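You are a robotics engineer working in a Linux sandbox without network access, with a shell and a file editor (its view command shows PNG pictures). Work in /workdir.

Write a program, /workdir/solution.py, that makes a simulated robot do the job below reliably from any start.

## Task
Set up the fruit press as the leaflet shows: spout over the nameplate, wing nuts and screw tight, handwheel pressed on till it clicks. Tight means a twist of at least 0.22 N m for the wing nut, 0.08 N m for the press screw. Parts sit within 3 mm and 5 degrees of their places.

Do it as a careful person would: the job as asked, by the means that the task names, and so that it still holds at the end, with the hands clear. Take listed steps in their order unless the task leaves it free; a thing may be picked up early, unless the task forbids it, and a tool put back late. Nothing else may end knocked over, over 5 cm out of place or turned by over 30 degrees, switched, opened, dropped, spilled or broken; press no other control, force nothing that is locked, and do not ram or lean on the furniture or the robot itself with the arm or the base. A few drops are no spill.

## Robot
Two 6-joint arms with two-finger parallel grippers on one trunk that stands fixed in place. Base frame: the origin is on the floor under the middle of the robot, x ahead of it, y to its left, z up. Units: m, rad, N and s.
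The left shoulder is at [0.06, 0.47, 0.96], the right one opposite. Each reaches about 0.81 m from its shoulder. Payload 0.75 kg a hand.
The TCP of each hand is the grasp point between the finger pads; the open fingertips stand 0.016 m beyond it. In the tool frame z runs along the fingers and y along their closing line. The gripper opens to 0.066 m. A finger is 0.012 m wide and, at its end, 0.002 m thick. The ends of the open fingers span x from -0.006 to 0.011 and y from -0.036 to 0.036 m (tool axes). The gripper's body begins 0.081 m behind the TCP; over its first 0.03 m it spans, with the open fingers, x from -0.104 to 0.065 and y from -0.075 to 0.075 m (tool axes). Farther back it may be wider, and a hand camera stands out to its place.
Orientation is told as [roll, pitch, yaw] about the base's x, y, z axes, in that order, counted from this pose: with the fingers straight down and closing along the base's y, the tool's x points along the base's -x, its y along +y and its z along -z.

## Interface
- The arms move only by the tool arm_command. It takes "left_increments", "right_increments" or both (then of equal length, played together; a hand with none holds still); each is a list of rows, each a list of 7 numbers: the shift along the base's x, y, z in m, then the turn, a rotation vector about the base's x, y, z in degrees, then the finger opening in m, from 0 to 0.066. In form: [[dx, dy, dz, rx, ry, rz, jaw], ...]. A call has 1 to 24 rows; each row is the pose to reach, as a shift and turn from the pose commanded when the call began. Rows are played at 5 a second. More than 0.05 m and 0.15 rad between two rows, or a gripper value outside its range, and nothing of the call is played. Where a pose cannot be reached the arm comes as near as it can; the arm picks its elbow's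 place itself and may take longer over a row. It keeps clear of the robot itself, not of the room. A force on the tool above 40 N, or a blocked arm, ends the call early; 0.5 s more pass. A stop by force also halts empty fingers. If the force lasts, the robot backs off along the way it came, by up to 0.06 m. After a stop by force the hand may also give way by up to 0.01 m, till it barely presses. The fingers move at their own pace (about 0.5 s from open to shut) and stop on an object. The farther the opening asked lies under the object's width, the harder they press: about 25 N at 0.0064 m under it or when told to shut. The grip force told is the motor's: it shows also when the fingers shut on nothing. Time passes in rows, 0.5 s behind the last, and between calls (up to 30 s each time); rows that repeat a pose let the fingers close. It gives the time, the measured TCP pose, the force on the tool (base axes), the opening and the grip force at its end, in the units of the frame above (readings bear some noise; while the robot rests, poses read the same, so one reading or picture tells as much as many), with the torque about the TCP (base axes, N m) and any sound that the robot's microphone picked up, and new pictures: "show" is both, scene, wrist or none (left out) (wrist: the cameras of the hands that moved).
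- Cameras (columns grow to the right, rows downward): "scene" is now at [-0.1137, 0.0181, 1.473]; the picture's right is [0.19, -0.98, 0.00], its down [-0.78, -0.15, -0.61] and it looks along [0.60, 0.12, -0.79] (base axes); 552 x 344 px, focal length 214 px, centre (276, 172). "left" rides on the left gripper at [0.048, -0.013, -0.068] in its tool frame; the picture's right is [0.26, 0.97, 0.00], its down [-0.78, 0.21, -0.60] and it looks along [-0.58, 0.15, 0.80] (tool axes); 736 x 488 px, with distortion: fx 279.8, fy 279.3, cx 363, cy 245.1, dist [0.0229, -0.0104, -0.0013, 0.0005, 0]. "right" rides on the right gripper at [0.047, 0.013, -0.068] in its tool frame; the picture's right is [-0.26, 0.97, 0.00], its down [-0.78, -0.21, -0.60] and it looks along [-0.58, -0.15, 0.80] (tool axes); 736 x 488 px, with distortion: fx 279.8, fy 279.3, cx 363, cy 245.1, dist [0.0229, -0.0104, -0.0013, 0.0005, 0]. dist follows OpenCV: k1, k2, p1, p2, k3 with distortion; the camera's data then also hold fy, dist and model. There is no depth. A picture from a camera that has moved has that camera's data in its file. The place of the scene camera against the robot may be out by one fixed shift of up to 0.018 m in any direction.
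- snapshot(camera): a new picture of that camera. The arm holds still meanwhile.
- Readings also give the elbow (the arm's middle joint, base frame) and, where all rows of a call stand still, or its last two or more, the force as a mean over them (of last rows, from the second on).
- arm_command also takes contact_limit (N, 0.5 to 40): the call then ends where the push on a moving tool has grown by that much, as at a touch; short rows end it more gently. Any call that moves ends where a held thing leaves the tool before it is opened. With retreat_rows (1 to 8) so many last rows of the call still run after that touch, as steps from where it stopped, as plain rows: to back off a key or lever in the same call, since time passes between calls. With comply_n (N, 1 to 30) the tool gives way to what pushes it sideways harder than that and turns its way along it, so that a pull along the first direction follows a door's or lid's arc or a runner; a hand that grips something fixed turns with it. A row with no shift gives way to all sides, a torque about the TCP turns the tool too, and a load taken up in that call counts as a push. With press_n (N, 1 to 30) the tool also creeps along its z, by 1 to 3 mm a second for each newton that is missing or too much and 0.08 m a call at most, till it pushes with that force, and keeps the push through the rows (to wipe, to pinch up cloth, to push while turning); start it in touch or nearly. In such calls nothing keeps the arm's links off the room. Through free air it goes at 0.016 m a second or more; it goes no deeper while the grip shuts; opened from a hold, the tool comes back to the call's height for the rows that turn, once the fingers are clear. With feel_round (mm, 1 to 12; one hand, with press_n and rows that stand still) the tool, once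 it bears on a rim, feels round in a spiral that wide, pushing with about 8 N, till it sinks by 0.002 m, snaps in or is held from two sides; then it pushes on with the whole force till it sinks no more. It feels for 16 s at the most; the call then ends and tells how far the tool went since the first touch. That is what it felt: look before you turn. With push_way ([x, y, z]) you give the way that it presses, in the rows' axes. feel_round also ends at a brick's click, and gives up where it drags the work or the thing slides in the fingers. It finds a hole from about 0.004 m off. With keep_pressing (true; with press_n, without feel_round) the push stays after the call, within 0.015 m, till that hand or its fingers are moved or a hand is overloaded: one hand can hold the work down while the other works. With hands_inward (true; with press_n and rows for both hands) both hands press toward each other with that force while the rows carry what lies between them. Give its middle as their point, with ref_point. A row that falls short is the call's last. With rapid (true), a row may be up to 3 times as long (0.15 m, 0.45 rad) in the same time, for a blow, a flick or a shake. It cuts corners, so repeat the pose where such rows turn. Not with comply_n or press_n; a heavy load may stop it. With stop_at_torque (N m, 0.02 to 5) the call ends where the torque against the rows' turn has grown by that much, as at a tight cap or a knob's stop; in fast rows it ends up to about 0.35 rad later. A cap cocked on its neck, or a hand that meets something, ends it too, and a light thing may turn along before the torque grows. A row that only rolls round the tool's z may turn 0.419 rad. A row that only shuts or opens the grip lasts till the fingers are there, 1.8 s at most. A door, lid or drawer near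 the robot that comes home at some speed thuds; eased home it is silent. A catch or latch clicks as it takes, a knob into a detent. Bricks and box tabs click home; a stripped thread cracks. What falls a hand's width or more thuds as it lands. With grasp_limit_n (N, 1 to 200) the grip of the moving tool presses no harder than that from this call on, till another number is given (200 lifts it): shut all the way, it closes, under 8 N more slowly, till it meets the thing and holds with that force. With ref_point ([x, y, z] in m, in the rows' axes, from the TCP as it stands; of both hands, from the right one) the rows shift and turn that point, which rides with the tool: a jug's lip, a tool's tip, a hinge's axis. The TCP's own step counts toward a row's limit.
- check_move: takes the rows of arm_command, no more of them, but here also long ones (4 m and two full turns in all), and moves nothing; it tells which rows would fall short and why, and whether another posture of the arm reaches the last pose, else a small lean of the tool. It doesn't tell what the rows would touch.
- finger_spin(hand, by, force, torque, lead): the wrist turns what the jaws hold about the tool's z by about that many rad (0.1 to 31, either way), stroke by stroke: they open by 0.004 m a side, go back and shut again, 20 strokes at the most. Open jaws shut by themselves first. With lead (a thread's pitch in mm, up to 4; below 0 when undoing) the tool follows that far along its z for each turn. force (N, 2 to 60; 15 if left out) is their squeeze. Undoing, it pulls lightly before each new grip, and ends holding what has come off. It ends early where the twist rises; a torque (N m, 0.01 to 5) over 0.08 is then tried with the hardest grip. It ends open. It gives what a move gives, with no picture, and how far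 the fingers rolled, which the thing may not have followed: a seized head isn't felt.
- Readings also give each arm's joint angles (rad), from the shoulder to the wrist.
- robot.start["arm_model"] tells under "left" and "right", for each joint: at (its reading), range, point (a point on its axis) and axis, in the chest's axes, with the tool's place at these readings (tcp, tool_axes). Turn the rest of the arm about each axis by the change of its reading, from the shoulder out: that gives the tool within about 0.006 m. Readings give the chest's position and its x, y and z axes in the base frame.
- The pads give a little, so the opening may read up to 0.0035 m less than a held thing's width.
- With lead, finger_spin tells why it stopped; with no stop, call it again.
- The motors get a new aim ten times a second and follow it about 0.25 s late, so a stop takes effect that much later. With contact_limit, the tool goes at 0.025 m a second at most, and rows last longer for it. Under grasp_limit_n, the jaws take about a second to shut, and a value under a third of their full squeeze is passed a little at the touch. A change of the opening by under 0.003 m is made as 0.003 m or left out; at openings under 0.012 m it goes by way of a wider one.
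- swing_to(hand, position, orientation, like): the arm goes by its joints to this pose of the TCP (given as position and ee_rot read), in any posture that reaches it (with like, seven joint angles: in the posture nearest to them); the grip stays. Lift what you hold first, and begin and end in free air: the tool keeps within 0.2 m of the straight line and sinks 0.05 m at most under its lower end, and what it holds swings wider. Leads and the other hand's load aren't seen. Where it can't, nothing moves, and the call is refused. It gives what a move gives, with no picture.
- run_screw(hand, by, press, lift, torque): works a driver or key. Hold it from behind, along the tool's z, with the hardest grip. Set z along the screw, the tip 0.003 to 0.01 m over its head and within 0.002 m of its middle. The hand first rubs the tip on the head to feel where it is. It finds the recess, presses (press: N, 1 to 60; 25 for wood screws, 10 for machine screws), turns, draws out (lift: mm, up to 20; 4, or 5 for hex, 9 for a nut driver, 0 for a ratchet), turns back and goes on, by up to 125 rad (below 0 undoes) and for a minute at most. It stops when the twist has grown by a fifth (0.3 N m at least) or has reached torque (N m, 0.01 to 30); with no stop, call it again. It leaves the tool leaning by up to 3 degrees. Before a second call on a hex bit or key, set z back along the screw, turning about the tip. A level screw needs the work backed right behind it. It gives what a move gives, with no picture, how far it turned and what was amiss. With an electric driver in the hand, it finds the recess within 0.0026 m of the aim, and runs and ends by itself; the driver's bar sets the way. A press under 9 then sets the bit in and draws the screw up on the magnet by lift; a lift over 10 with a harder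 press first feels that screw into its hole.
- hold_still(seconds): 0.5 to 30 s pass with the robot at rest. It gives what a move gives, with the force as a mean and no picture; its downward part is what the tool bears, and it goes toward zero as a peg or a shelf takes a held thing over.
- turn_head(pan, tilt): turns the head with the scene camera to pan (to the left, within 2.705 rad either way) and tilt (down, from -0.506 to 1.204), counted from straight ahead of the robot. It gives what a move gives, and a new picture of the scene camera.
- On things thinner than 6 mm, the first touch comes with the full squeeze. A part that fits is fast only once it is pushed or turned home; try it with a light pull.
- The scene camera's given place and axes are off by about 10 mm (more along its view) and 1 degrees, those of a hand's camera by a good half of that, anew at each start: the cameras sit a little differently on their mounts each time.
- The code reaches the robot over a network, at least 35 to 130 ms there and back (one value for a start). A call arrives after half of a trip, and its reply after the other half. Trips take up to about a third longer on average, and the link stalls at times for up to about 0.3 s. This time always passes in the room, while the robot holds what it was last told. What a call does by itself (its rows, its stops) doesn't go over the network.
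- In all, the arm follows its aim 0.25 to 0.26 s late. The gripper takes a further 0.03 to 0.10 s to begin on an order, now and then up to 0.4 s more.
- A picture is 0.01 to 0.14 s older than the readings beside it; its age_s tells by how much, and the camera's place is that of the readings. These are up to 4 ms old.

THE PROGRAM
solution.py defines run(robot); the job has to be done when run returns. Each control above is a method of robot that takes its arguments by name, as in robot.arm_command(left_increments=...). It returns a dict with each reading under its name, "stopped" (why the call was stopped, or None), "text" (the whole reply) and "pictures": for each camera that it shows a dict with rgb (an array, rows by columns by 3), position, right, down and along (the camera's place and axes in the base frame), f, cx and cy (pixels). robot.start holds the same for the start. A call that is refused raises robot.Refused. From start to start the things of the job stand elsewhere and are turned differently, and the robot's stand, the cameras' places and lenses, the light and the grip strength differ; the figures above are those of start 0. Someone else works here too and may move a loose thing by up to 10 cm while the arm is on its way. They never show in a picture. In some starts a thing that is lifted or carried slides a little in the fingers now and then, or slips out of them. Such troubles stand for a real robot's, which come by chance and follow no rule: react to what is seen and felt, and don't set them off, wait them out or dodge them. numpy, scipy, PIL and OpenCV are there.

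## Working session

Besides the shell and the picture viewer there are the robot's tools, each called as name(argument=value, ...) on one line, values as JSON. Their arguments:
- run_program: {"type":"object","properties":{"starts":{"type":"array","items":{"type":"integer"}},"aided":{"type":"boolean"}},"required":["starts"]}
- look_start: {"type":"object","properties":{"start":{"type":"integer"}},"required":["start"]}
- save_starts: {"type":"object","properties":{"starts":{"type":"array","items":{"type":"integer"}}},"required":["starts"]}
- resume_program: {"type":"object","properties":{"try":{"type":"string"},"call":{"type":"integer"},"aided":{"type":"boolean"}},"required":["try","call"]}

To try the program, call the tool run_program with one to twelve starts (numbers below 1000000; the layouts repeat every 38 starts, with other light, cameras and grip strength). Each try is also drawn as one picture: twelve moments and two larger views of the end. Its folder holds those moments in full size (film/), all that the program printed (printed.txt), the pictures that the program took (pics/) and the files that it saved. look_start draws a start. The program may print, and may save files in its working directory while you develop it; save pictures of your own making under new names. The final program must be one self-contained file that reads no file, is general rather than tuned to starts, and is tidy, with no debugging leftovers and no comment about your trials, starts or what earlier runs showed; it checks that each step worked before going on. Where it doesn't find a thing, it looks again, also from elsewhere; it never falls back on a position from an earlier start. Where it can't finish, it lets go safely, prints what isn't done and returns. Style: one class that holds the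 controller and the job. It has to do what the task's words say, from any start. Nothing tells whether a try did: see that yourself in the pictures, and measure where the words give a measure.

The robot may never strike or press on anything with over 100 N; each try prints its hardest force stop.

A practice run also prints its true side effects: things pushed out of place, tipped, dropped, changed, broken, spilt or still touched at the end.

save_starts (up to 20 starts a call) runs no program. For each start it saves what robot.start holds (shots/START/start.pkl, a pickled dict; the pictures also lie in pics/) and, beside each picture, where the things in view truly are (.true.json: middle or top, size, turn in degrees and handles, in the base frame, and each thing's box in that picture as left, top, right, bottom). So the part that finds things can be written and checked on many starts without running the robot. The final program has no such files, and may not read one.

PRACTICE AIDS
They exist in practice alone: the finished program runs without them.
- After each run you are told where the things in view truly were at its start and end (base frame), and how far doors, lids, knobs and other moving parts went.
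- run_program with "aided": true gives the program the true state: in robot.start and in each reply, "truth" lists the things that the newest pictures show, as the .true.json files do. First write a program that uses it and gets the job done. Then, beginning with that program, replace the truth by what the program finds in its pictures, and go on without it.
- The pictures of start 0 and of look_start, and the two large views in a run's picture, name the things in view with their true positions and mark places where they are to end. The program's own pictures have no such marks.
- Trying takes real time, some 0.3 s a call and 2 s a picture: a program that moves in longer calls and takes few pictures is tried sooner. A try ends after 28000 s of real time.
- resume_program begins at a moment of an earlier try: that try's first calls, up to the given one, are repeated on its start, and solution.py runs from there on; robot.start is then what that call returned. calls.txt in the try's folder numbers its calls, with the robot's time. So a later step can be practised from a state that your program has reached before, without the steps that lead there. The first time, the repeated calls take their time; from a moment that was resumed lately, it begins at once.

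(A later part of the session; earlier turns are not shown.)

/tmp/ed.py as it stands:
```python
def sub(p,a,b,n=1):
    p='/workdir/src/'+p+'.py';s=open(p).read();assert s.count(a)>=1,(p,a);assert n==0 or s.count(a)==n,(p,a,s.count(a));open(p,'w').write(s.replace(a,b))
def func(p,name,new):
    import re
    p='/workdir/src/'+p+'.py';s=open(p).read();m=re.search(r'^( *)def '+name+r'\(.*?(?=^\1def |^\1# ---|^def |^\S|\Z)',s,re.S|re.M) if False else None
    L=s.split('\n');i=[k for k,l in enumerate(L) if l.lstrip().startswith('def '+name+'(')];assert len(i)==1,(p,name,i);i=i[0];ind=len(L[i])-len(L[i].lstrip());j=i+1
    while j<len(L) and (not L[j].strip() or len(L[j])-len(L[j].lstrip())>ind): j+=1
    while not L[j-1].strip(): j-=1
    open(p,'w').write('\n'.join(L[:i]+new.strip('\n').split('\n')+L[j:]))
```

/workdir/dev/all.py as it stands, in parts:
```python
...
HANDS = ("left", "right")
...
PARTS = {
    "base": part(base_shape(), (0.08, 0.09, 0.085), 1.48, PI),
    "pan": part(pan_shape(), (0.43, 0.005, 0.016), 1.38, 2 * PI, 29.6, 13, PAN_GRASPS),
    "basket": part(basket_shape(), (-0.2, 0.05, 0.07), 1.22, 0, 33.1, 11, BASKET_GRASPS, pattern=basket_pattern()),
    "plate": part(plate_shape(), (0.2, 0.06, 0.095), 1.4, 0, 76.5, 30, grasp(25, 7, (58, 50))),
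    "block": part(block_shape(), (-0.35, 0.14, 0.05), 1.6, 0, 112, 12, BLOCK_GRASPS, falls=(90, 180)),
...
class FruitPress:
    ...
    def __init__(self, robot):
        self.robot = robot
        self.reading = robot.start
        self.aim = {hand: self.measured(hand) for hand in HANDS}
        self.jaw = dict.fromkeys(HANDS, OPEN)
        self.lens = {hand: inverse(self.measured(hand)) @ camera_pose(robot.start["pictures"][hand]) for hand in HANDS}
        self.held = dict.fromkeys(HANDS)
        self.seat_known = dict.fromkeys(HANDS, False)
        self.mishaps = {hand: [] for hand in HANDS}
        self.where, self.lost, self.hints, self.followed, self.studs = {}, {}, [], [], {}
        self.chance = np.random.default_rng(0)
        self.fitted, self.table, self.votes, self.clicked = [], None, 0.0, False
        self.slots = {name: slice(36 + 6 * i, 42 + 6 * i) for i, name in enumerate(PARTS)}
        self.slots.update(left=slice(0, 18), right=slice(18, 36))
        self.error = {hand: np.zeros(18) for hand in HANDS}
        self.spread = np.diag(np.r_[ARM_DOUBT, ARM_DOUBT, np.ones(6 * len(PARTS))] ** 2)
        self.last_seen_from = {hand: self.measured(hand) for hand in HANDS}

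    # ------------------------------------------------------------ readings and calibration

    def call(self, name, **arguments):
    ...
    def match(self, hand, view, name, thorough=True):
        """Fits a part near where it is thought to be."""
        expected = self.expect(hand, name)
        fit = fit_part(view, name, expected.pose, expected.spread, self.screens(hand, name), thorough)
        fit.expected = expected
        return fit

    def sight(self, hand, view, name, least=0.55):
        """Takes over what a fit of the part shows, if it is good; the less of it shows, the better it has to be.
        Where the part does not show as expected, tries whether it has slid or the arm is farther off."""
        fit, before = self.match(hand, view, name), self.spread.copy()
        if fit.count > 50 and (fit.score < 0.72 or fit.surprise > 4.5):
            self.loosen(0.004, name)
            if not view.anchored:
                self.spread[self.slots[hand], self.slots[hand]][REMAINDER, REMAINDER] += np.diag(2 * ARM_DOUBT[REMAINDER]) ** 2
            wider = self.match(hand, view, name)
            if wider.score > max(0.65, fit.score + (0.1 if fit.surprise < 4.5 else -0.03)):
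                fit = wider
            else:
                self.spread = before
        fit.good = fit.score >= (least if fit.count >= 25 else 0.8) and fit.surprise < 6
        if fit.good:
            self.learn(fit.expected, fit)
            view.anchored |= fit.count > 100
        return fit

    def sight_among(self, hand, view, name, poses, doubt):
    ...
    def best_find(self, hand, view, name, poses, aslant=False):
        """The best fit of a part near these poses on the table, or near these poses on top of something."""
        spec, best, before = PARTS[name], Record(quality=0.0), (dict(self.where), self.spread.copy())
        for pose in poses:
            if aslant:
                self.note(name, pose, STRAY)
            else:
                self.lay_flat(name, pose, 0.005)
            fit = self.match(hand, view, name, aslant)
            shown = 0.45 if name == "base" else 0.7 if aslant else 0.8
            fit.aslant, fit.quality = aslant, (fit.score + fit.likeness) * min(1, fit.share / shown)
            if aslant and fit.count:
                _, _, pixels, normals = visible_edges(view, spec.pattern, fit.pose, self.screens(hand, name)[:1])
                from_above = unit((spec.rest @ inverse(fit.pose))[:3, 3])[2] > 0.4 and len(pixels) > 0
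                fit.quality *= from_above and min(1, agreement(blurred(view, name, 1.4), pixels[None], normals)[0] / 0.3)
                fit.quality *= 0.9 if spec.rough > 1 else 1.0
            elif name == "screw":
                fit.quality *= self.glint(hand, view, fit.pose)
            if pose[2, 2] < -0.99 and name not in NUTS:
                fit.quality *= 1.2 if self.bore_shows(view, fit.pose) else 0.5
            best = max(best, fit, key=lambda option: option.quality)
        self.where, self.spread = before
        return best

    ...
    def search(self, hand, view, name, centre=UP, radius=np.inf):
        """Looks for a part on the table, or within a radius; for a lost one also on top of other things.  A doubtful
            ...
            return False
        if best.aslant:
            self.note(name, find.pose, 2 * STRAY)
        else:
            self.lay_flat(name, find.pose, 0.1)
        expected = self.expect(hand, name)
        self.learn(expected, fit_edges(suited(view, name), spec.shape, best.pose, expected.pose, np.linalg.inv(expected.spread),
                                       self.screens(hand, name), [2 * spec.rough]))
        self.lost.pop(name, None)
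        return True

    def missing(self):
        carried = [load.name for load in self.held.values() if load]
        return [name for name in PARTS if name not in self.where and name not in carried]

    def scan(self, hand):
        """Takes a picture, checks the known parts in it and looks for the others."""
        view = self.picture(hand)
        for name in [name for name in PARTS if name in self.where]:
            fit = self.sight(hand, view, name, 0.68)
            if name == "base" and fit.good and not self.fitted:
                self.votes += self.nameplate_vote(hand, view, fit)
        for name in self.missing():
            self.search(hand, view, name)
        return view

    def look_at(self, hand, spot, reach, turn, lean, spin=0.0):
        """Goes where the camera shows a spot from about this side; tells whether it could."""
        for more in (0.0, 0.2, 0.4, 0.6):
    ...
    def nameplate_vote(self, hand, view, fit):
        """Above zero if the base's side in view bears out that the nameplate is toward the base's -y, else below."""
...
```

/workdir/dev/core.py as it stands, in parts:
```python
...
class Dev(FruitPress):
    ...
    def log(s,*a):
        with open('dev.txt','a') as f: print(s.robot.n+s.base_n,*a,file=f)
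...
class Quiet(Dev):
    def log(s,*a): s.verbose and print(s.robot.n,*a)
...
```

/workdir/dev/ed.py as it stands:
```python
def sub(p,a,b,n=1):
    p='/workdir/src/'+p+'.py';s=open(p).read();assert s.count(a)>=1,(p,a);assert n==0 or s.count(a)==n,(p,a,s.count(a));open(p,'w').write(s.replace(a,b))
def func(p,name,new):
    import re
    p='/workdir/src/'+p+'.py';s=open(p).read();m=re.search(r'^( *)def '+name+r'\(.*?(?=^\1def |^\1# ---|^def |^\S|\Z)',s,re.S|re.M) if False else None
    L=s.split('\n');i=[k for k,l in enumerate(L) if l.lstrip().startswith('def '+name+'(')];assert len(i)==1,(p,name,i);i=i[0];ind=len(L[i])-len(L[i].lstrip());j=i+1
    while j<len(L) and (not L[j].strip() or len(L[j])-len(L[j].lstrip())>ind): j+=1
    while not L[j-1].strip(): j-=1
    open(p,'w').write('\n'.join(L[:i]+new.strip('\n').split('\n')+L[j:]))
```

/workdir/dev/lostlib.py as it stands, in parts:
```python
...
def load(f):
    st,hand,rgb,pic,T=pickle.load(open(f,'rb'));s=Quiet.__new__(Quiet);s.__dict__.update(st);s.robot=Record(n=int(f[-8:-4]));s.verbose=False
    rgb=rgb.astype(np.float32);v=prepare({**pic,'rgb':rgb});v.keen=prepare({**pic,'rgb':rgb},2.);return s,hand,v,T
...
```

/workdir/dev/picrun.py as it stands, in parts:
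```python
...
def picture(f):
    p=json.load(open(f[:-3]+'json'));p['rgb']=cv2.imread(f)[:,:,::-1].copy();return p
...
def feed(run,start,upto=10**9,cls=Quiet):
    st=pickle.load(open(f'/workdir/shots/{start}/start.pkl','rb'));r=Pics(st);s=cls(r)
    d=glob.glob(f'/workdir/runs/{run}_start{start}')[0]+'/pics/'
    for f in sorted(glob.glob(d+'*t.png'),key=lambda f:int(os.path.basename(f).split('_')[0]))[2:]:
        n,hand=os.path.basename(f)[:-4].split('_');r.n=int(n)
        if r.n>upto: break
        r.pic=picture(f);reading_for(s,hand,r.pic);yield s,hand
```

```bash
cd /workdir/dev; cat > t52.py <<'E'
from picrun import *
class Q(Quiet):
    def mistaken(s,hand,view,find):
        r=super().mistaken(hand,view,find);r and s.log('MISTAKEN',find.name,find.spot);return r
for s,hand in feed('046',1023,50,Q):
    s.scan(hand);print('   ',{k:v[:2,3].round(3).tolist() for k,v in s.where.items()})
E
python3 t52.py 2>&1 | grep -v " sight " | cut -c1-330
```

```text
5 search left base 0.67 [0.483 0.003 0.732] (False, np.float64(2.0))
5 search left pan 1.01 [0.551 0.228 0.7  ] (False, np.float64(2.0))
5 search left basket 0.97 [0.491 0.196 0.749] (False, np.float64(1.0))
5 search left plate 0.6 [0.297 0.359 0.742] (False, np.float64(1.0))
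5 search left block 1.23 [ 0.334 -0.242  0.747] (False, np.float64(0.0))
5 search left beam 1.63 [0.322 0.047 0.732] (False, np.float64(1.0))
5 search left holder 0.53 [0.419 0.38  0.741] (False, np.float64(1.0))
5 search left bag 1.06 [0.522 0.196 0.761] (False, np.float64(2.0))
5 search left wheel 1.18 [ 0.333 -0.243  0.75 ] (False, np.float64(0.0))
5 search left nut1 1.31 [0.369 0.282 0.728] (False, np.float64(0.0))
5 search left nut2 1.31 [0.369 0.282 0.728] (False, np.float64(0.0))
5 search left screw 0.45 [0.636 0.108 0.744] (False, np.float64(79.0))
    {}
8 search left base 0.36 [ 0.579 -0.089  0.774] (False, np.float64(6.0))
8 search left pan 1.13 [0.558 0.224 0.709] (False, np.float64(1.0))
8 search left basket 0.73 [0.682 0.103 0.751] (False, np.float64(2.0))
8 search left plate 0.33 [ 0.515 -0.102  0.776] (False, np.float64(5.0))
8 search left block 0.75 [0.504 0.095 0.742] (False, np.float64(0.0))
8 search left beam 0.59 [0.526 0.134 0.758] (False, np.float64(2.0))
8 search left holder 0.89 [0.827 0.111 0.744] (False, np.float64(0.0))
8 search left bag 1.04 [0.443 0.412 0.72 ] (False, np.float64(2.0))
8 search left wheel 0.64 [ 0.751 -0.015  0.738] (False, np.float64(0.0))
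8 search left nut1 0.5 [ 0.436 -0.079  0.737] (False, np.float64(0.0))
8 search left nut2 0.5 [ 0.436 -0.079  0.737] (False, np.float64(0.0))
8 search left screw 0.57 [0.576 0.087 0.743] (False, np.float64(79.0))
    {}
11 search left base 1.06 [ 0.462 -0.002  0.74 ] (False, np.float64(4.0))
11 search left pan 1.09 [0.527 0.227 0.709] (False, np.float64(1.0))
11 search left basket 0.4 [0.513 0.046 0.753] (False, np.float64(2.0))
11 search left plate 0.94 [0.284 0.364 0.737] (False, np.float64(0.0))
11 search left block 0.76 [0.473 0.103 0.734] (False, np.float64(0.0))
11 search left beam 0.59 [0.503 0.141 0.735] (False, np.float64(1.0))
11 search left holder 0.7 [0.578 0.138 0.713] (False, np.float64(3.0))
11 search left bag 1.19 [0.508 0.203 0.748] (False, np.float64(1.0))
11 search left wheel 0.76 [0.531 0.102 0.673] (False, np.float64(7.0))
11 search left nut1 1.33 [0.355 0.282 0.735] (False, np.float64(1.0))
11 search left nut2 1.33 [0.355 0.282 0.735] (False, np.float64(1.0))
11 search left screw 0.42 [0.516 0.16  0.744] (False, np.float64(79.0))
    {}
14 search left base 0.51 [0.277 0.352 0.736] (False, np.float64(0.0))
14 search left pan 1.37 [0.577 0.212 0.747] (False, np.float64(3.0))
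14 search left basket 0.35 [0.647 0.464 0.79 ] (False, np.float64(8.0))
14 search left plate 1.3 [0.319 0.365 0.741] (False, np.float64(0.0))
14 search left block 1.62 [0.46  0.442 0.734] (False, np.float64(0.0))
14 search left beam 0.0  0.0
14 search left holder 0.67 [0.335 0.385 0.738] (False, np.float64(0.0))
14 search left bag 1.59 [0.326 0.371 0.745] (False, np.float64(2.0))
14 search left wheel 0.27 [0.22  0.062 0.739] (False, np.float64(0.0))
14 search left nut1 0.0  0.0
14 search left nut2 0.0  0.0
14 search left screw 0.5 [0.426 0.221 0.746] (False, np.float64(79.0))
    {'block': [0.479, 0.433], 'bag': [0.336, 0.355]}
17 search left base 0.13 [0.475 0.703 0.744] (False, np.float64(1.0))
17 search left pan 0.8 [0.625 0.187 0.738] (False, np.float64(0.0))
17 search left basket 0.28 [0.734 0.551 0.765] (False, np.float64(3.0))
17 search left plate 0.17 [0.47  0.674 0.731] (False, np.float64(1.0))
17 search left beam 0.0  0.0
17 search left holder 0.58 [0.474 0.426 0.74 ] (False, np.float64(0.0))
17 search left wheel 0.0  0.0
17 search left nut1 0.0  0.0
17 search left nut2 0.0  0.0
17 search left screw 0.42 [0.633 0.29  0.744] (False, np.float64(79.0))
    {'block': [0.481, 0.424], 'bag': [0.346, 0.352]}
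20 search left base 0.24 [0.566 0.701 0.748] (False, np.float64(1.0))
20 search left pan 0.33 [0.623 0.19  0.742] (False, np.float64(1.0))
20 search left basket 0.37 [0.5   0.075 0.738] (False, np.float64(0.0))
20 search left plate 0.32 [0.577 0.669 0.737] (False, np.float64(0.0))
20 search left beam 0.0  0.0
20 search left holder 0.55 [0.485 0.424 0.739] (False, np.float64(0.0))
20 search left wheel 0.42 [0.407 0.104 0.74 ] (False, np.float64(0.0))
20 search left nut1 1.48 [0.427 0.258 0.74 ] (False, np.float64(0.0))
20 search left nut2 0.0  0.0
20 search left screw 0.66 [0.437 0.22  0.745] (False, np.float64(79.0))
    {'block': [0.496, 0.43], 'bag': [0.349, 0.354], 'nut1': [0.427, 0.259]}
24 search right base 1.57 [0.517 0.01  0.738] (False, np.float64(2.0))
24 search right pan 0.43 [ 0.509 -0.406  0.74 ] (False, np.float64(0.0))
24 search right basket 0.65 [ 0.602 -0.233  0.74 ] (False, np.float64(0.0))
24 search right plate 0.9 [ 0.544 -0.399  0.74 ] (False, np.float64(0.0))
24 search right beam 1.89 [0.349 0.08  0.74 ] (False, np.float64(0.0))
24 search right holder 1.72 [ 0.449 -0.271  0.74 ] (False, np.float64(0.0))
24 search right wheel 1.87 [ 0.357 -0.193  0.74 ] (False, np.float64(0.0))
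24 search right nut2 1.49 [ 0.42  -0.396  0.74 ] (False, np.float64(0.0))
24 search right screw 0.79 [ 0.361 -0.378  0.745] (False, np.float64(79.0))
    {'block': [0.496, 0.43], 'bag': [0.349, 0.354], 'nut1': [0.427, 0.259], 'base': [0.508, 0.025], 'beam': [0.349, 0.08], 'holder': [0.448, -0.271], 'wheel': [0.357, -0.193], 'nut2': [0.421, -0.396]}
27 search right pan 0.67 [ 0.798 -0.073  0.74 ] (False, np.float64(0.0))
27 search right basket 1.31 [ 0.6   -0.233  0.74 ] (False, np.float64(0.0))
27 search right plate 0.78 [ 0.537 -0.398  0.74 ] (False, np.float64(0.0))
27 search right screw 0.19 [0.722 0.073 0.745] (False, np.float64(79.0))
    {'block': [0.496, 0.43], 'bag': [0.349, 0.354], 'nut1': [0.427, 0.259], 'base': [0.507, 0.026], 'beam': [0.348, 0.081], 'holder': [0.447, -0.27], 'wheel': [0.355, -0.192], 'nut2': [0.419, -0.394], 'basket': [0.6, -0.233]}
30 search right pan 0.32 [ 0.325 -0.397  0.74 ] (False, np.float64(0.0))
30 search right plate 0.0  0.0
30 search right screw 1.12 [ 0.279 -0.353  0.745] (False, np.float64(79.0))
    {'block': [0.496, 0.43], 'bag': [0.349, 0.354], 'nut1': [0.427, 0.259], 'base': [0.505, 0.026], 'beam': [0.347, 0.081], 'holder': [0.446, -0.27], 'wheel': [0.355, -0.192], 'nut2': [0.419, -0.394], 'basket': [0.599, -0.232], 'screw': [0.28, -0.353]}
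33 search right pan 0.41 [ 0.531 -0.352  0.74 ] (False, np.float64(0.0))
33 search right plate 1.04 [ 0.545 -0.382  0.74 ] (False, np.float64(0.0))
    {'block': [0.496, 0.43], 'bag': [0.349, 0.354], 'nut1': [0.427, 0.259], 'base': [0.505, 0.027], 'beam': [0.346, 0.082], 'holder': [0.446, -0.269], 'wheel': [0.355, -0.191], 'nut2': [0.419, -0.394], 'basket': [0.599, -0.231], 'screw': [0.279, -0.353]}
35 search right pan 0.35 [ 0.531 -0.351  0.74 ] (False, np.float64(0.0))
35 search right plate 0.95 [ 0.541 -0.38   0.74 ] (False, np.float64(0.0))
    {'block': [0.496, 0.43], 'bag': [0.349, 0.354], 'nut1': [0.427, 0.259], 'base': [0.504, 0.028], 'beam': [0.345, 0.082], 'holder': [0.446, -0.269], 'wheel': [0.354, -0.19], 'nut2': [0.419, -0.393], 'basket': [0.599, -0.23], 'screw': [0.279, -0.352]}
38 search right pan 0.29 [ 0.534 -0.351  0.74 ] (False, np.float64(0.0))
38 search right plate 0.88 [ 0.536 -0.379  0.74 ] (False, np.float64(0.0))
    {'block': [0.496, 0.43], 'bag': [0.349, 0.354], 'nut1': [0.427, 0.259], 'base': [0.504, 0.028], 'beam': [0.345, 0.083], 'holder': [0.446, -0.268], 'wheel': [0.354, -0.19], 'nut2': [0.419, -0.393], 'basket': [0.599, -0.229], 'screw': [0.279, -0.352]}
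42 search left pan 1.32 [0.588 0.199 0.732] (False, np.float64(0.0))
42 search left plate 0.0  0.0
    {'block': [0.496, 0.43], 'bag': [0.349, 0.354], 'nut1': [0.427, 0.259], 'base': [0.504, 0.028], 'beam': [0.345, 0.083], 'holder': [0.446, -0.268], 'wheel': [0.354, -0.19], 'nut2': [0.419, -0.393], 'basket': [0.599, -0.229], 'screw': [0.279, -0.352]}
45 search left pan 1.01 [0.566 0.188 0.73 ] (False, np.float64(1.0))
45 search left plate 0.54 [0.787 0.363 0.737] (False, np.float64(0.0))
    {'block': [0.496, 0.43], 'bag': [0.349, 0.354], 'nut1': [0.427, 0.259], 'base': [0.504, 0.028], 'beam': [0.345, 0.083], 'holder': [0.446, -0.268], 'wheel': [0.354, -0.19], 'nut2': [0.419, -0.393], 'basket': [0.599, -0.229], 'screw': [0.279, -0.352]}
48 search left pan 1.15 [0.611 0.211 0.749] (False, np.float64(1.0))
48 search left plate 0.48 [ 0.61  -0.014  0.74 ] (False, np.float64(0.0))
    {'block': [0.496, 0.43], 'bag': [0.349, 0.354], 'nut1': [0.427, 0.259], 'base': [0.504, 0.028], 'beam': [0.345, 0.083], 'holder': [0.446, -0.268], 'wheel': [0.354, -0.19], 'nut2': [0.419, -0.393], 'basket': [0.599, -0.229], 'screw': [0.279, -0.352]}
```

```bash
cd /workdir/dev; cat > t52.py <<'E'
from picrun import *
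class Q(Quiet):
    def mistaken(s,hand,view,find):
        r=super().mistaken(hand,view,find);r and s.log('MISTAKEN',find.name,find.spot);return r
for s,hand in feed('046',1023,130,Q):
    s.scan(hand)
    if hand=='left': print('   ',np.degrees(s.error['left'][:6]).round(1),{k:v[:2,3].round(3).tolist() for k,v in s.where.items() if k in('bag','block','pan','plate')})
E
python3 t52.py 2>&1 | grep -v "right" | awk '$1>=42 || $1 ~ /\[/' | cut -c1-200 | tail -90
```

```text
64 search left plate 0.28 [0.518 0.668 0.741] (False, np.float64(0.0))
    [-1.9 -3.6  3.   1.8 -1.8  1.5] {'block': [0.467, 0.447], 'bag': [0.314, 0.37]}
67 sight left base 0.32 456 5.0 False [0. 0. 0.]
67 sight left basket 0.34 117 1.5 False [0. 0. 0.]
67 sight left block 0.1 106 0.9 False [0. 0. 0.]
67 sight left beam 0.87 209 7.5 False [0. 0. 0.]
67 sight left holder 0.42 106 3.1 False [0. 0. 0.]
67 sight left bag 0.27 103 1.7 False [0. 0. 0.]
67 sight left wheel 0.73 114 7.4 False [0. 0. 0.]
67 sight left nut1 0.17 95 2.8 False [0. 0. 0.]
67 sight left nut2 0.61 97 0.6 False [0. 0. 0.]
67 sight left screw 0.63 128 6.3 False [0. 0. 0.]
67 search left pan 0.49 [0.341 0.059 0.745] (False, np.float64(1.0))
67 search left plate 0.0  0.0
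    [-1.9 -3.6  3.   1.8 -1.8  1.5] {'block': [0.467, 0.447], 'bag': [0.314, 0.37]}
82 sight left base 0.78 382 11.9 False [0. 0. 0.]
82 sight left basket 0.38 160 6.6 False [0. 0. 0.]
82 sight left block 0.56 90 4.1 False [0. 0. 0.]
82 sight left beam 0.69 202 4.8 True [-19.3 -31.9  10. ]
82 sight left nut1 0.29 99 2.1 False [0. 0. 0.]
82 search left pan 1.16 [0.57  0.252 0.735] (False, np.float64(1.0))
82 search left plate 0.0  0.0
    [ 2.3 -2.9  2.7  2.1 -1.7  1.4] {'block': [0.469, 0.48], 'bag': [0.323, 0.391]}
84 sight left base 0.24 385 1.7 False [0. 0. 0.]
84 sight left basket 0.25 19 0.8 False [0. 0. 0.]
84 sight left block 0.42 106 4.0 False [0. 0. 0.]
84 sight left nut1 0.73 84 2.3 True [-6.6  7.6  0.3]
84 search left pan 1.19 [0.589 0.251 0.736] (False, np.float64(0.0))
84 search left plate 0.0  0.0
    [ 2.3 -2.9  2.7  2.2 -1.8  1.5] {'block': [0.47, 0.481], 'bag': [0.323, 0.393]}
86 sight left base 0.45 233 1.6 False [0. 0. 0.]
86 sight left beam 0.71 198 2.5 True [ 0.6 -3.9 -0.2]
86 sight left bag 0.69 105 5.0 True [ -9.  -12.6  -1.4]
86 sight left wheel 0.39 57 4.0 False [0. 0. 0.]
86 sight left nut1 0.72 94 3.4 True [-14.4  -1.1  -0.5]
86 search left pan 1.13 [0.563 0.253 0.737] (False, np.float64(0.0))
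86 search left plate 0.0  0.0
    [ 1.6 -3.2  2.9  2.8 -0.8  0.7] {'block': [0.465, 0.482], 'bag': [0.309, 0.385]}
89 sight left base 0.35 176 2.2 False [0. 0. 0.]
89 sight left block 0.73 91 2.2 True [-4.  -3.8 -0.5]
89 sight left bag 0.75 101 2.7 True [ 6.5 10.9 -1.1]
89 sight left nut1 0.84 98 4.2 True [ 4.5 -4.5  1.3]
89 search left pan 1.27 [0.574 0.253 0.74 ] (False, np.float64(0.0))
89 search left plate 0.1 [0.363 0.737 0.74 ] (False, np.float64(0.0))
    [ 1.2 -3.1  2.8  3.2 -0.6  0.8] {'block': [0.46, 0.479], 'bag': [0.309, 0.401]}
91 sight left base 0.67 182 4.2 False [0. 0. 0.]
91 sight left block 0.9 106 3.1 True [6.8 2.3 1.5]
91 sight left bag 0.79 101 3.5 True [6.5 2.4 1.6]
91 sight left nut1 0.84 97 1.4 True [-0.5 -5.3  0.3]
91 search left pan 1.23 [0.576 0.246 0.742] (False, np.float64(0.0))
91 search left plate 0.31 [0.535 0.724 0.742] (False, np.float64(0.0))
    [ 0.8 -3.4  3.1  3.6 -0.7  0.9] {'block': [0.461, 0.479], 'bag': [0.314, 0.404]}
93 sight left base 0.44 116 3.2 False [0. 0. 0.]
93 sight left block 0.95 106 2.7 True [11.3  4.3  0.7]
93 search left pan 0.67 [0.583 0.247 0.739] (False, np.float64(0.0))
93 search left plate 0.22 [0.451 0.74  0.739] (False, np.float64(0.0))
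    [ 0.6 -3.4  3.2  3.7 -0.6  0.9] {'block': [0.469, 0.482], 'bag': [0.314, 0.405]}
118 sight left base 0.41 202 1.9 False [0. 0. 0.]
118 sight left bag 0.82 101 3.6 True [-2.6  2.6 -2.9]
118 sight left nut1 0.9 94 1.8 True [ 0.  -1.6  0.9]
118 search left pan 1.35 [0.582 0.259 0.742] (False, np.float64(0.0))
118 search left plate 0.23 [0.529 0.722 0.742] (False, np.float64(0.0))
    [ 0.2 -3.1  2.7  4.3 -0.2  1.1] {'block': [0.471, 0.485], 'bag': [0.314, 0.41]}
120 sight left block 0.97 106 4.1 True [-13.3   6.6  -4.3]
120 sight left beam 0.73 48 1.7 True [ 1.2  2.7 -0.5]
120 sight left bag 0.72 105 2.4 True [-5.1 -2.9 -0.4]
120 sight left nut1 0.8 57 3.5 True [-3.5  2.9  1.3]
120 search left pan 0.37 [0.706 0.403 0.746] (False, np.float64(1.0))
120 search left plate 0.37 [0.273 0.709 0.74 ] (False, np.float64(0.0))
    [-0.2 -2.7  2.3  4.9  0.1  0.8] {'block': [0.468, 0.486], 'bag': [0.313, 0.406]}
123 sight left base 0.78 453 5.1 True [2.4 2.3 4.6]
123 sight left basket 0.79 137 1.8 True [ 0.4 -1.2 -1.2]
123 sight left block 0.9 106 4.0 True [-1.4  8.9 -1.6]
123 sight left beam 0.95 210 0.7 True [-0.1  0.1 -0.6]
123 sight left holder 0.83 106 0.6 True [ 0.  0. -0.]
123 sight left bag 0.83 103 3.0 True [ 4.5 10.  -0.2]
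123 sight left wheel 0.74 116 0.2 True [-0.  -0.1  0. ]
123 sight left nut1 0.92 91 1.9 True [-0.9 -1.4  0.1]
123 sight left nut2 0.73 98 0.4 True [ 0.  0. -0.]
123 sight left screw 0.91 130 0.3 True [-0.  -0.1 -0.1]
123 search left pan 0.46 [0.355 0.041 0.74 ] (False, np.float64(0.0))
123 search left plate 0.0  0.0
    [-0.7 -2.4  2.1  5.4  0.5  0.2] {'block': [0.47, 0.491], 'bag': [0.317, 0.419]}
129 sight left base 0.88 409 6.9 False [0. 0. 0.]
129 sight left basket 0.74 154 3.7 True [ 1.4 -3.5  7.2]
129 sight left wheel 0.93 128 2.0 True [-1.7  2.3  2.5]
129 sight left screw 0.58 24 0.4 False [0. 0. 0.]
129 search left pan 0.43 [0.58  0.26  0.739] (False, np.float64(0.0))
129 search left plate 0.96 [ 0.79  -0.069  0.74 ] (False, np.float64(0.0))
    [-0.7 -1.8  1.6  5.4  0.6  0.3] {'block': [0.471, 0.491], 'bag': [0.318, 0.419]}
```

```bash
cd /workdir/dev; nproc; cat two.sh; ls ../runs | sed 's/_start.*//' | uniq -c | tr '\n' ' '; cat > t53.py <<'E'
"first picture at which each hand has a good fit of the base (logged runs)"
import glob,re,collections
C=collections.Counter();bad=[]
for f in sorted(glob.glob('/workdir/runs/0[2-4]*/dev.txt')):
    first={}
    for l in open(f):
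        w=l.split()
        if not w[0].isdigit(): continue
        if int(w[0])>60: break
        if len(w)>4 and w[3]=='base':
            ok=(w[1]=='search' and float(w[4])>=1.48) or (w[1]=='sight' and w[7]=='True' and int(w[5])>100)
            if ok: first.setdefault(w[2],int(w[0]))
    if first: C[first.get('left'),first.get('right')]+=1
print(C)
E
python3 t53.py; cat stub.py
```

```text
2
export OMP_NUM_THREADS=1 OPENBLAS_NUM_THREADS=1; cd /workdir/dev; (python3 $1 0 $2 > /tmp/o1 2>&1 & python3 $1 1 $2 >/tmp/o2 2>&1; wait); cat /tmp/o1 /tmp/o2
      1 002       1 004       1 005       1 006       1 007       1 008       1 009       1 010       1 011       1 012       3 013       1 014       1 015       1 016       2 017       3 018       1 019       1 020       1 021       1 022       1 023       1 024       1 025       1 026       1 027       1 028       1 029       1 030       1 031       1 032       3 033      12 034       4 035       1 036       6 037      12 038      12 039       4 040      12 041      12 042      12 043      12 044      12 045      12 046 Counter({(4, 17): 67, (6, 17): 11, (4, 19): 4, (4, 13): 2, (4, 15): 1, (4, 9): 1, (None, 17): 1, (8, 19): 1, (8, 17): 1})
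import sys; sys.path.insert(0,'/workdir/dev')
from core import *
def run(robot):
    Dev(Logger(robot)).work()
```

```bash
cd /workdir/dev; python3 - <<'E'
from ed import *
sub('e_ctl','''        self.seat_known = dict.fromkeys(HANDS, False)
        self.mishaps = {hand: [] for hand in HANDS}
        self.where, self.lost, self.hints, self.followed, self.studs = {}, {}, [], [], {}
        self.chance = np.random.default_rng(0)
        self.fitted, self.table, self.votes, self.clicked = [], None, 0.0, False
        self.slots = {name: slice(36 + 6 * i, 42 + 6 * i) for i, name in enumerate(PARTS)}
        self.slots.update(left=slice(0, 18), right=slice(18, 36))
        self.error''','''        self.mishaps = {hand: [] for hand in HANDS}
        self.chance = np.random.default_rng(0)
        self.fitted, self.studs, self.table, self.surveys, self.clicked = [], {}, None, 0, False
        self.slots = {name: slice(36 + 6 * i, 42 + 6 * i) for i, name in enumerate(PARTS)}
        self.slots.update(left=slice(0, 18), right=slice(18, 36))
        self.forget()

    def forget(self):
        """Knows nothing of the parts' places, nor of the arms' errors."""
        self.where, self.lost, self.hints, self.followed, self.votes = {}, {}, [], [], 0.0
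        self.seat_known, self.calibrated = dict.fromkeys(HANDS, False), dict.fromkeys(HANDS, False)
        self.error''')
sub('e_ctl','''            view.anchored |= fit.count > 100
''','''            view.anchored |= fit.count > 100
            self.calibrated[hand] |= name == "base" and fit.count > 100
''')
sub('e_find','''            fit = self.match(hand, view, name, aslant)
''','''            fit = self.match(hand, view, name, aslant or not self.calibrated[hand])
''')
sub('e_find','''        self.lost.pop(name, None)
        return True
''','''        self.lost.pop(name, None)
        self.calibrated[hand] |= name == "base"
        return True
''')
func('e_find','scan','''    def scan(self, hand):
        """Takes a picture, checks the known parts in it and looks for the others.  The base comes first, since it
        calibrates the arm; the bag, whose vague outline fits other round parts too, comes only after those."""
        view = self.picture(hand)
        for name in [name for name in PARTS if name in self.where]:
            if name == "base" or self.calibrated[hand]:
                fit = self.sight(hand, view, name, 0.68)
                if name == "base" and fit.good and not self.fitted:
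                    self.votes += self.nameplate_vote(hand, view, fit)
        for name in self.missing():
            if name == "base" or (self.calibrated[hand] and not (name == "bag" and {"pan", "plate"} & set(self.missing()))):
                self.search(hand, view, name)
''')
E
grep -n "scan(" ../src/*.py *.py | grep -v "^all.py" | head; cat > t52.py <<'E'
from picrun import *
for s,hand in feed('046',1023,70):
    t=time.time();s.scan(hand)
    print('   ',round(time.time()-t,1),np.degrees(s.error[hand][:6]).round(1),{k:v[:2,3].round(3).tolist() for k,v in s.where.items() if k in('base','bag','block','pan','plate')})
E
python3 t52.py 2>&1 | cut -c1-200 | head -120
```

```text
../src/e_find.py:194:    def scan(self, hand):
../src/e_find.py:225:                self.scan(self.nearest(spot))
../src/e_find.py:237:                    self.scan(hand)
t15.py:12:        s.scan(h)
t33.py:20:        s.scan(h);k+=1
t34.py:20:        s.scan(h)
t52.py:6:    s.scan(hand)
5 search left base 1.62 [ 0.478 -0.009  0.737] (False, np.float64(7.0))
5 search left pan 1.47 [0.589 0.274 0.742] (False, np.float64(0.0))
5 search left basket 0.86 [0.539 0.244 0.74 ] (False, np.float64(0.0))
5 search left plate 0.99 [0.339 0.431 0.741] (False, np.float64(0.0))
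5 search left block 1.81 [0.489 0.505 0.74 ] (False, np.float64(0.0))
5 search left beam 1.67 [0.355 0.095 0.741] (False, np.float64(0.0))
5 search left holder 0.76 [0.705 0.065 0.74 ] (False, np.float64(0.0))
5 search left wheel 1.83 [ 0.357 -0.183  0.741] (False, np.float64(0.0))
5 search left nut1 1.57 [0.415 0.337 0.74 ] (False, np.float64(0.0))
5 search left nut2 0.66 [0.352 0.426 0.74 ] (False, np.float64(0.0))
5 search left screw 0.6 [0.673 0.261 0.745] (False, np.float64(79.0))
    4.3 [-0.  -0.4  0.4  6.5  1.5  2.2] {'base': [0.513, 0.034], 'pan': [0.591, 0.267], 'block': [0.493, 0.504]}
8 sight left base 0.91 302 3.6 True [2.6 9.  3.3]
8 sight left pan 0.9 272 4.2 True [-0.  -2.3 -0.3]
8 sight left block 0.92 106 1.7 True [ 1.7  0.7 -0.4]
8 search left basket 0.9 [0.548 0.25  0.74 ] (False, np.float64(0.0))
8 search left plate 0.0  0.0
8 search left holder 0.74 [0.465 0.468 0.74 ] (False, np.float64(0.0))
8 search left nut2 0.0  0.0
8 search left screw 0.76 [0.524 0.259 0.745] (False, np.float64(79.0))
    1.1 [-0.1 -1.4  2.3  6.5  0.9  0.8] {'base': [0.51, 0.043], 'pan': [0.583, 0.276], 'block': [0.481, 0.511]}
11 sight left base 0.81 249 1.5 True [ 0.4 -0.3 -0.7]
11 sight left pan 0.94 273 2.5 True [ 0.3  0.5 -0.3]
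11 sight left block 0.95 106 0.9 True [ 0.1  0.  -0.2]
11 sight left beam 0.95 196 0.9 True [-0.7  0.1 -0.5]
11 sight left nut1 0.89 93 0.6 True [-0.3 -0.1 -0. ]
11 search left basket 0.91 [0.526 0.25  0.74 ] (False, np.float64(0.0))
11 search left plate 1.59 [0.331 0.435 0.74 ] (False, np.float64(0.0))
11 search left holder 0.46 [0.259 0.545 0.74 ] (False, np.float64(0.0))
11 search left bag 0.82 [0.591 0.255 0.74 ] (False, np.float64(0.0))
11 search left nut2 0.0  0.0
11 search left screw 0.64 [0.571 0.217 0.745] (False, np.float64(79.0))
    1.1 [ 0.  -1.2  2.   6.5  1.2  0.7] {'base': [0.511, 0.044], 'pan': [0.583, 0.277], 'block': [0.48, 0.511], 'plate': [0.331, 0.434]}
14 sight left pan 0.88 224 3.1 True [-11.3  -1.9  -4.1]
14 sight left plate 0.94 144 3.0 True [-6.3 -2.7 -0.1]
14 sight left block 1.0 106 1.4 True [ 0.4 -0.4 -0.7]
14 sight left nut1 0.85 60 0.3 True [-0.  -0.1  0.1]
14 search left basket 0.93 [0.525 0.295 0.739] (False, np.float64(0.0))
14 search left holder 0.78 [0.272 0.652 0.74 ] (False, np.float64(0.0))
14 search left bag 0.84 [0.593 0.296 0.74 ] (False, np.float64(0.0))
14 search left nut2 0.0  0.0
14 search left screw 0.48 [0.415 0.386 0.745] (False, np.float64(79.0))
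    1.2 [-0.1 -0.1  0.4  6.5  1.6  0.3] {'base': [0.514, 0.039], 'pan': [0.584, 0.274], 'block': [0.479, 0.506], 'plate': [0.332, 0.428]}
17 sight left pan 0.84 158 2.1 True [-2.1 -0.7 -1. ]
17 sight left plate 0.97 134 1.5 True [-0.8  0.1  1.1]
17 sight left block 0.96 106 1.4 True [-0.4 -0.4 -0.2]
17 sight left beam 1.0 56 0.7 True [ 0.2 -0.1 -0.3]
17 sight left nut1 0.93 30 0.3 True [ 0.2  0.1 -0.1]
17 search left basket 0.22 [0.482 0.717 0.74 ] (False, np.float64(0.0))
17 search left holder 0.57 [0.459 0.498 0.74 ] (False, np.float64(0.0))
17 search left bag 0.81 [0.6   0.287 0.74 ] (False, np.float64(0.0))
17 search left nut2 0.0  0.0
17 search left screw 0.47 [0.611 0.365 0.745] (False, np.float64(79.0))
    1.0 [ 0.   0.2 -0.1  6.4  1.6  0.2] {'base': [0.516, 0.039], 'pan': [0.584, 0.274], 'block': [0.478, 0.505], 'plate': [0.331, 0.427]}
20 sight left base 0.79 29 0.5 True [-0.3 -0.2 -0. ]
20 sight left pan 0.89 112 1.8 True [-0.5  0.9 -0.1]
20 sight left block 0.96 106 0.7 True [-0.2  0.3  0.1]
20 sight left beam 1.0 35 1.2 True [-0.4  0.3 -0.2]
20 sight left nut1 0.88 102 0.4 True [-0.2 -0.   0. ]
20 search left basket 0.75 [0.781 0.483 0.74 ] (False, np.float64(0.0))
20 search left holder 0.77 [0.831 0.509 0.74 ] (False, np.float64(0.0))
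20 search left bag 0.89 [0.851 0.503 0.741] (False, np.float64(0.0))
20 search left nut2 0.0  0.0
20 search left screw 0.54 [0.783 0.44  0.746] (False, np.float64(79.0))
    1.1 [-0.   0.2 -0.2  6.4  1.6  0.2] {'base': [0.515, 0.039], 'pan': [0.584, 0.274], 'block': [0.477, 0.505], 'plate': [0.331, 0.427]}
24 sight right base 0.81 259 1.8 True [ -2.9 -20.2  -0.4]
24 sight right beam 0.91 198 3.2 True [-3.4  0.7  1.6]
24 sight right wheel 0.96 128 1.6 True [-0.5  5.7 -0.1]
24 sight right nut1 0.77 96 0.5 True [0.  0.2 0. ]
24 search right basket 0.66 [ 0.507 -0.336  0.74 ] (False, np.float64(0.0))
24 search right holder 1.69 [ 0.45  -0.262  0.74 ] (False, np.float64(0.0))
24 search right bag 1.7 [ 0.532 -0.375  0.74 ] (False, np.float64(0.0))
24 search right nut2 1.49 [ 0.424 -0.385  0.74 ] (False, np.float64(0.0))
24 search right screw 0.84 [ 0.366 -0.369  0.745] (False, np.float64(79.0))
    1.3 [-0.2  1.4 -1.8  2.1 -0.5 -0.1] {'base': [0.511, 0.032], 'pan': [0.582, 0.267], 'block': [0.479, 0.499], 'plate': [0.331, 0.423], 'bag': [0.533, -0.376]}
27 sight right base 0.8 338 1.2 True [ 0.9 -2.4 -1.1]
27 sight right pan 0.89 122 1.4 True [ 0.1  0.1 -0.2]
27 sight right holder 0.86 106 1.4 True [ 0.7 -0.4 -0.3]
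27 sight right bag 0.9 105 1.0 True [-0.1 -0.2 -0.2]
27 sight right nut2 0.89 62 0.4 True [ 0.1 -0.1 -0.1]
27 search right basket 1.33 [ 0.601 -0.228  0.74 ] (False, np.float64(0.0))
27 search right screw 0.19 [0.724 0.076 0.745] (False, np.float64(79.0))
    0.9 [-0.1  0.9 -1.3  2.1 -0.5  0.4] {'base': [0.509, 0.03], 'pan': [0.582, 0.264], 'block': [0.479, 0.497], 'plate': [0.331, 0.421], 'bag': [0.529, -0.378]}
30 sight right base 0.81 288 1.0 True [-0.6 -0.7  0.1]
30 sight right basket 0.79 129 0.3 True [-0.1 -0.   0.1]
30 sight right beam 0.8 59 0.4 True [-0.2 -0.   0.1]
30 sight right wheel 0.98 128 0.4 True [-0.1 -0.2 -0. ]
30 sight right nut2 0.91 98 0.5 True [-0.1 -0.1  0.1]
30 search right screw 0.81 [ 0.283 -0.338  0.745] (False, np.float64(79.0))
    0.8 [-0.1  1.  -1.4  2.1 -0.5  0.4] {'base': [0.509, 0.03], 'pan': [0.582, 0.263], 'block': [0.479, 0.496], 'plate': [0.331, 0.421], 'bag': [0.529, -0.379]}
33 sight right basket 0.76 165 2.6 True [ 2.4 -1.9  1.8]
33 sight right beam 1.0 71 1.1 True [ 0.1 -0.7  0.7]
33 sight right holder 0.94 106 1.4 True [ 0.8 -0.7  0. ]
33 sight right bag 0.97 105 0.7 True [0.3 0.1 0.3]
33 sight right wheel 0.97 30 0.5 True [ 0.2 -0.2 -0.2]
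33 sight right nut2 0.82 95 0.8 True [ 0.1 -0.4 -0.2]
33 search right screw 1.08 [ 0.28  -0.353  0.745] (False, np.float64(79.0))
    0.6 [-0.3  0.4 -0.5  2.3 -0.6  0.2] {'base': [0.509, 0.026], 'pan': [0.581, 0.26], 'block': [0.479, 0.493], 'plate': [0.331, 0.418], 'bag': [0.528, -0.382]}
35 sight right base 0.75 27 1.0 True [0.4 0.2 0.3]
35 sight right basket 0.82 123 1.2 True [ 0.  -0.8  0. ]
35 sight right beam 0.56 16 0.6 False [0. 0. 0.]
35 sight right holder 0.94 62 1.6 True [ 0.5 -0.6 -0.3]
35 sight right bag 0.91 103 0.4 True [ 0.2 -0.  -0. ]
35 sight right wheel 0.98 128 0.2 True [-0.   0.1 -0.1]
35 sight right nut2 0.87 99 0.6 True [ 0.2 -0.2 -0.1]
35 sight right screw 0.6 113 0.2 False [0. 0. 0.]
    0.5 [-0.3  0.3 -0.5  2.2 -0.6  0.2] {'base': [0.508, 0.026], 'pan': [0.581, 0.26], 'block': [0.479, 0.493], 'plate': [0.331, 0.418], 'bag': [0.528, -0.383]}
38 sight right base 0.72 168 0.6 True [ 0.4 -0.3 -0.3]
38 sight right basket 0.76 79 0.5 True [ 0.1 -0.2  0.2]
38 sight right holder 0.93 106 0.8 True [ 0.4  0.  -0.2]
38 sight right bag 0.97 101 1.1 True [ 0.1  0.  -0.5]
38 sight right nut2 0.94 102 0.3 True [ 0.  -0.1 -0. ]
    0.3 [-0.3  0.3 -0.5  2.2 -0.6  0.2] {'base': [0.509, 0.026], 'pan': [0.581, 0.26], 'block': [0.479, 0.493], 'plate': [0.331, 0.417], 'bag': [0.528, -0.383]}
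42 sight left base 0.86 141 3.0 True [1.4 3.1 0.6]
42 sight left pan 0.92 267 1.7 True [ 0.3  0.1 -1.3]
    0.2 [-1.4  0.6 -0.7  6.3  1.7 -0.1] {'base': [0.508, 0.026], 'pan': [0.581, 0.26], 'block': [0.478, 0.493], 'plate': [0.33, 0.418], 'bag': [0.528, -0.383]}
45 sight left base 0.82 86 2.4 True [-0.3  2.7 -0. ]
45 sight left pan 0.95 276 2.7 True [ 0.4  0.1 -0.5]
45 sight left block 0.98 106 0.4 True [-0.2 -0.   0. ]
    0.2 [-1.5  0.6 -0.7  6.4  1.7 -0.3] {'base': [0.508, 0.027], 'pan': [0.581, 0.26], 'block': [0.478, 0.493], 'plate': [0.33, 0.418], 'bag': [0.528, -0.382]}
```

```bash
cd /workdir/dev; cat > t54.py <<'E'
from core import *
E=[];seen=set()
for d in sorted(glob.glob('/workdir/runs/0[34]*')):
    s0=d.split('start')[1]
    for tag in ('blockp','basketp','panp','nameplatef'):
        f=f'{d}/state_{tag}.pkl'
        if os.path.exists(f) and s0 not in seen:
            try: st=pickle.load(open(f,'rb'))
            except Exception as e: continue
            seen.add(s0);E+= [st['error'][h] for h in HANDS if len(st['error'][h])==18];break
E=np.array(E);print(len(E));print('mean',np.degrees(E[:,:6].mean(0)),'\nstd',np.degrees(E[:,:6].std(0)),'\nmax',np.degrees(np.abs(E[:,:6]).max(0)),'\n95%',np.degrees(np.percentile(np.abs(E[:,:6]),95,axis=0)))
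print('seat',E[:,6:12].std(0)*1e3,np.abs(E[:,6:12]).max(0)*1e3)
print(np.sort(np.degrees(np.abs(E[:,3])))[-12:])
E
python3 t54.py
```

```text
134
mean [ 0.0487 -0.0855  0.0474 -0.2363  0.0172  0.1139] 
std [0.8995 0.3325 0.4605 2.3363 1.3734 1.7868] 
max [1.9341 1.2087 1.3453 6.7265 3.6893 5.2316] 
95% [1.7149 0.7086 0.9616 4.2903 2.5929 3.1545]
seat [3.5493 3.4344 6.7381 5.5971 6.2967 6.2297] [ 9.7528  9.9393 18.0171 18.192  17.11   17.8993]
[3.5131 3.5869 3.6264 3.7736 4.2824 4.3047 4.3429 4.3441 4.4    4.9363 4.9589 6.7265]
```

save_starts(starts=[1001,1002,1005,1006,1009,1010,1011,1012,1013,1014,1015,1016,1017,1018,1019,1020,1021,1022])

```text
shots/1001: start.pkl, pics/000_scene.true.json, pics/000_right.true.json, pics/000_left.true.json
shots/1002: start.pkl, pics/000_scene.true.json, pics/000_right.true.json, pics/000_left.true.json
shots/1005: start.pkl, pics/000_scene.true.json, pics/000_right.true.json, pics/000_left.true.json
shots/1006: start.pkl, pics/000_scene.true.json, pics/000_right.true.json, pics/000_left.true.json
shots/1009: start.pkl, pics/000_scene.true.json, pics/000_right.true.json, pics/000_left.true.json
shots/1010: start.pkl, pics/000_scene.true.json, pics/000_right.true.json, pics/000_left.true.json
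shots/1011: start.pkl, pics/000_scene.true.json, pics/000_right.true.json, pics/000_left.true.json
shots/1012: start.pkl, pics/000_scene.true.json, pics/000_right.true.json, pics/000_left.true.json
shots/1013: start.pkl, pics/000_scene.true.json, pics/000_right.true.json, pics/000_left.true.json
shots/1014: start.pkl, pics/000_scene.true.json, pics/000_right.true.json, pics/000_left.true.json
shots/1015: start.pkl, pics/000_scene.true.json, pics/000_right.true.json, pics/000_left.true.json
shots/1016: start.pkl, pics/000_scene.true.json, pics/000_right.true.json, pics/000_left.true.json
shots/1017: start.pkl, pics/000_scene.true.json, pics/000_right.true.json, pics/000_left.true.json
shots/1018: start.pkl, pics/000_scene.true.json, pics/000_right.true.json, pics/000_left.true.json
shots/1019: start.pkl, pics/000_scene.true.json, pics/000_right.true.json, pics/000_left.true.json
shots/1020: start.pkl, pics/000_scene.true.json, pics/000_right.true.json, pics/000_left.true.json
shots/1021: start.pkl, pics/000_scene.true.json, pics/000_right.true.json, pics/000_left.true.json
shots/1022: start.pkl, pics/000_scene.true.json, pics/000_right.true.json, pics/000_left.true.json
```

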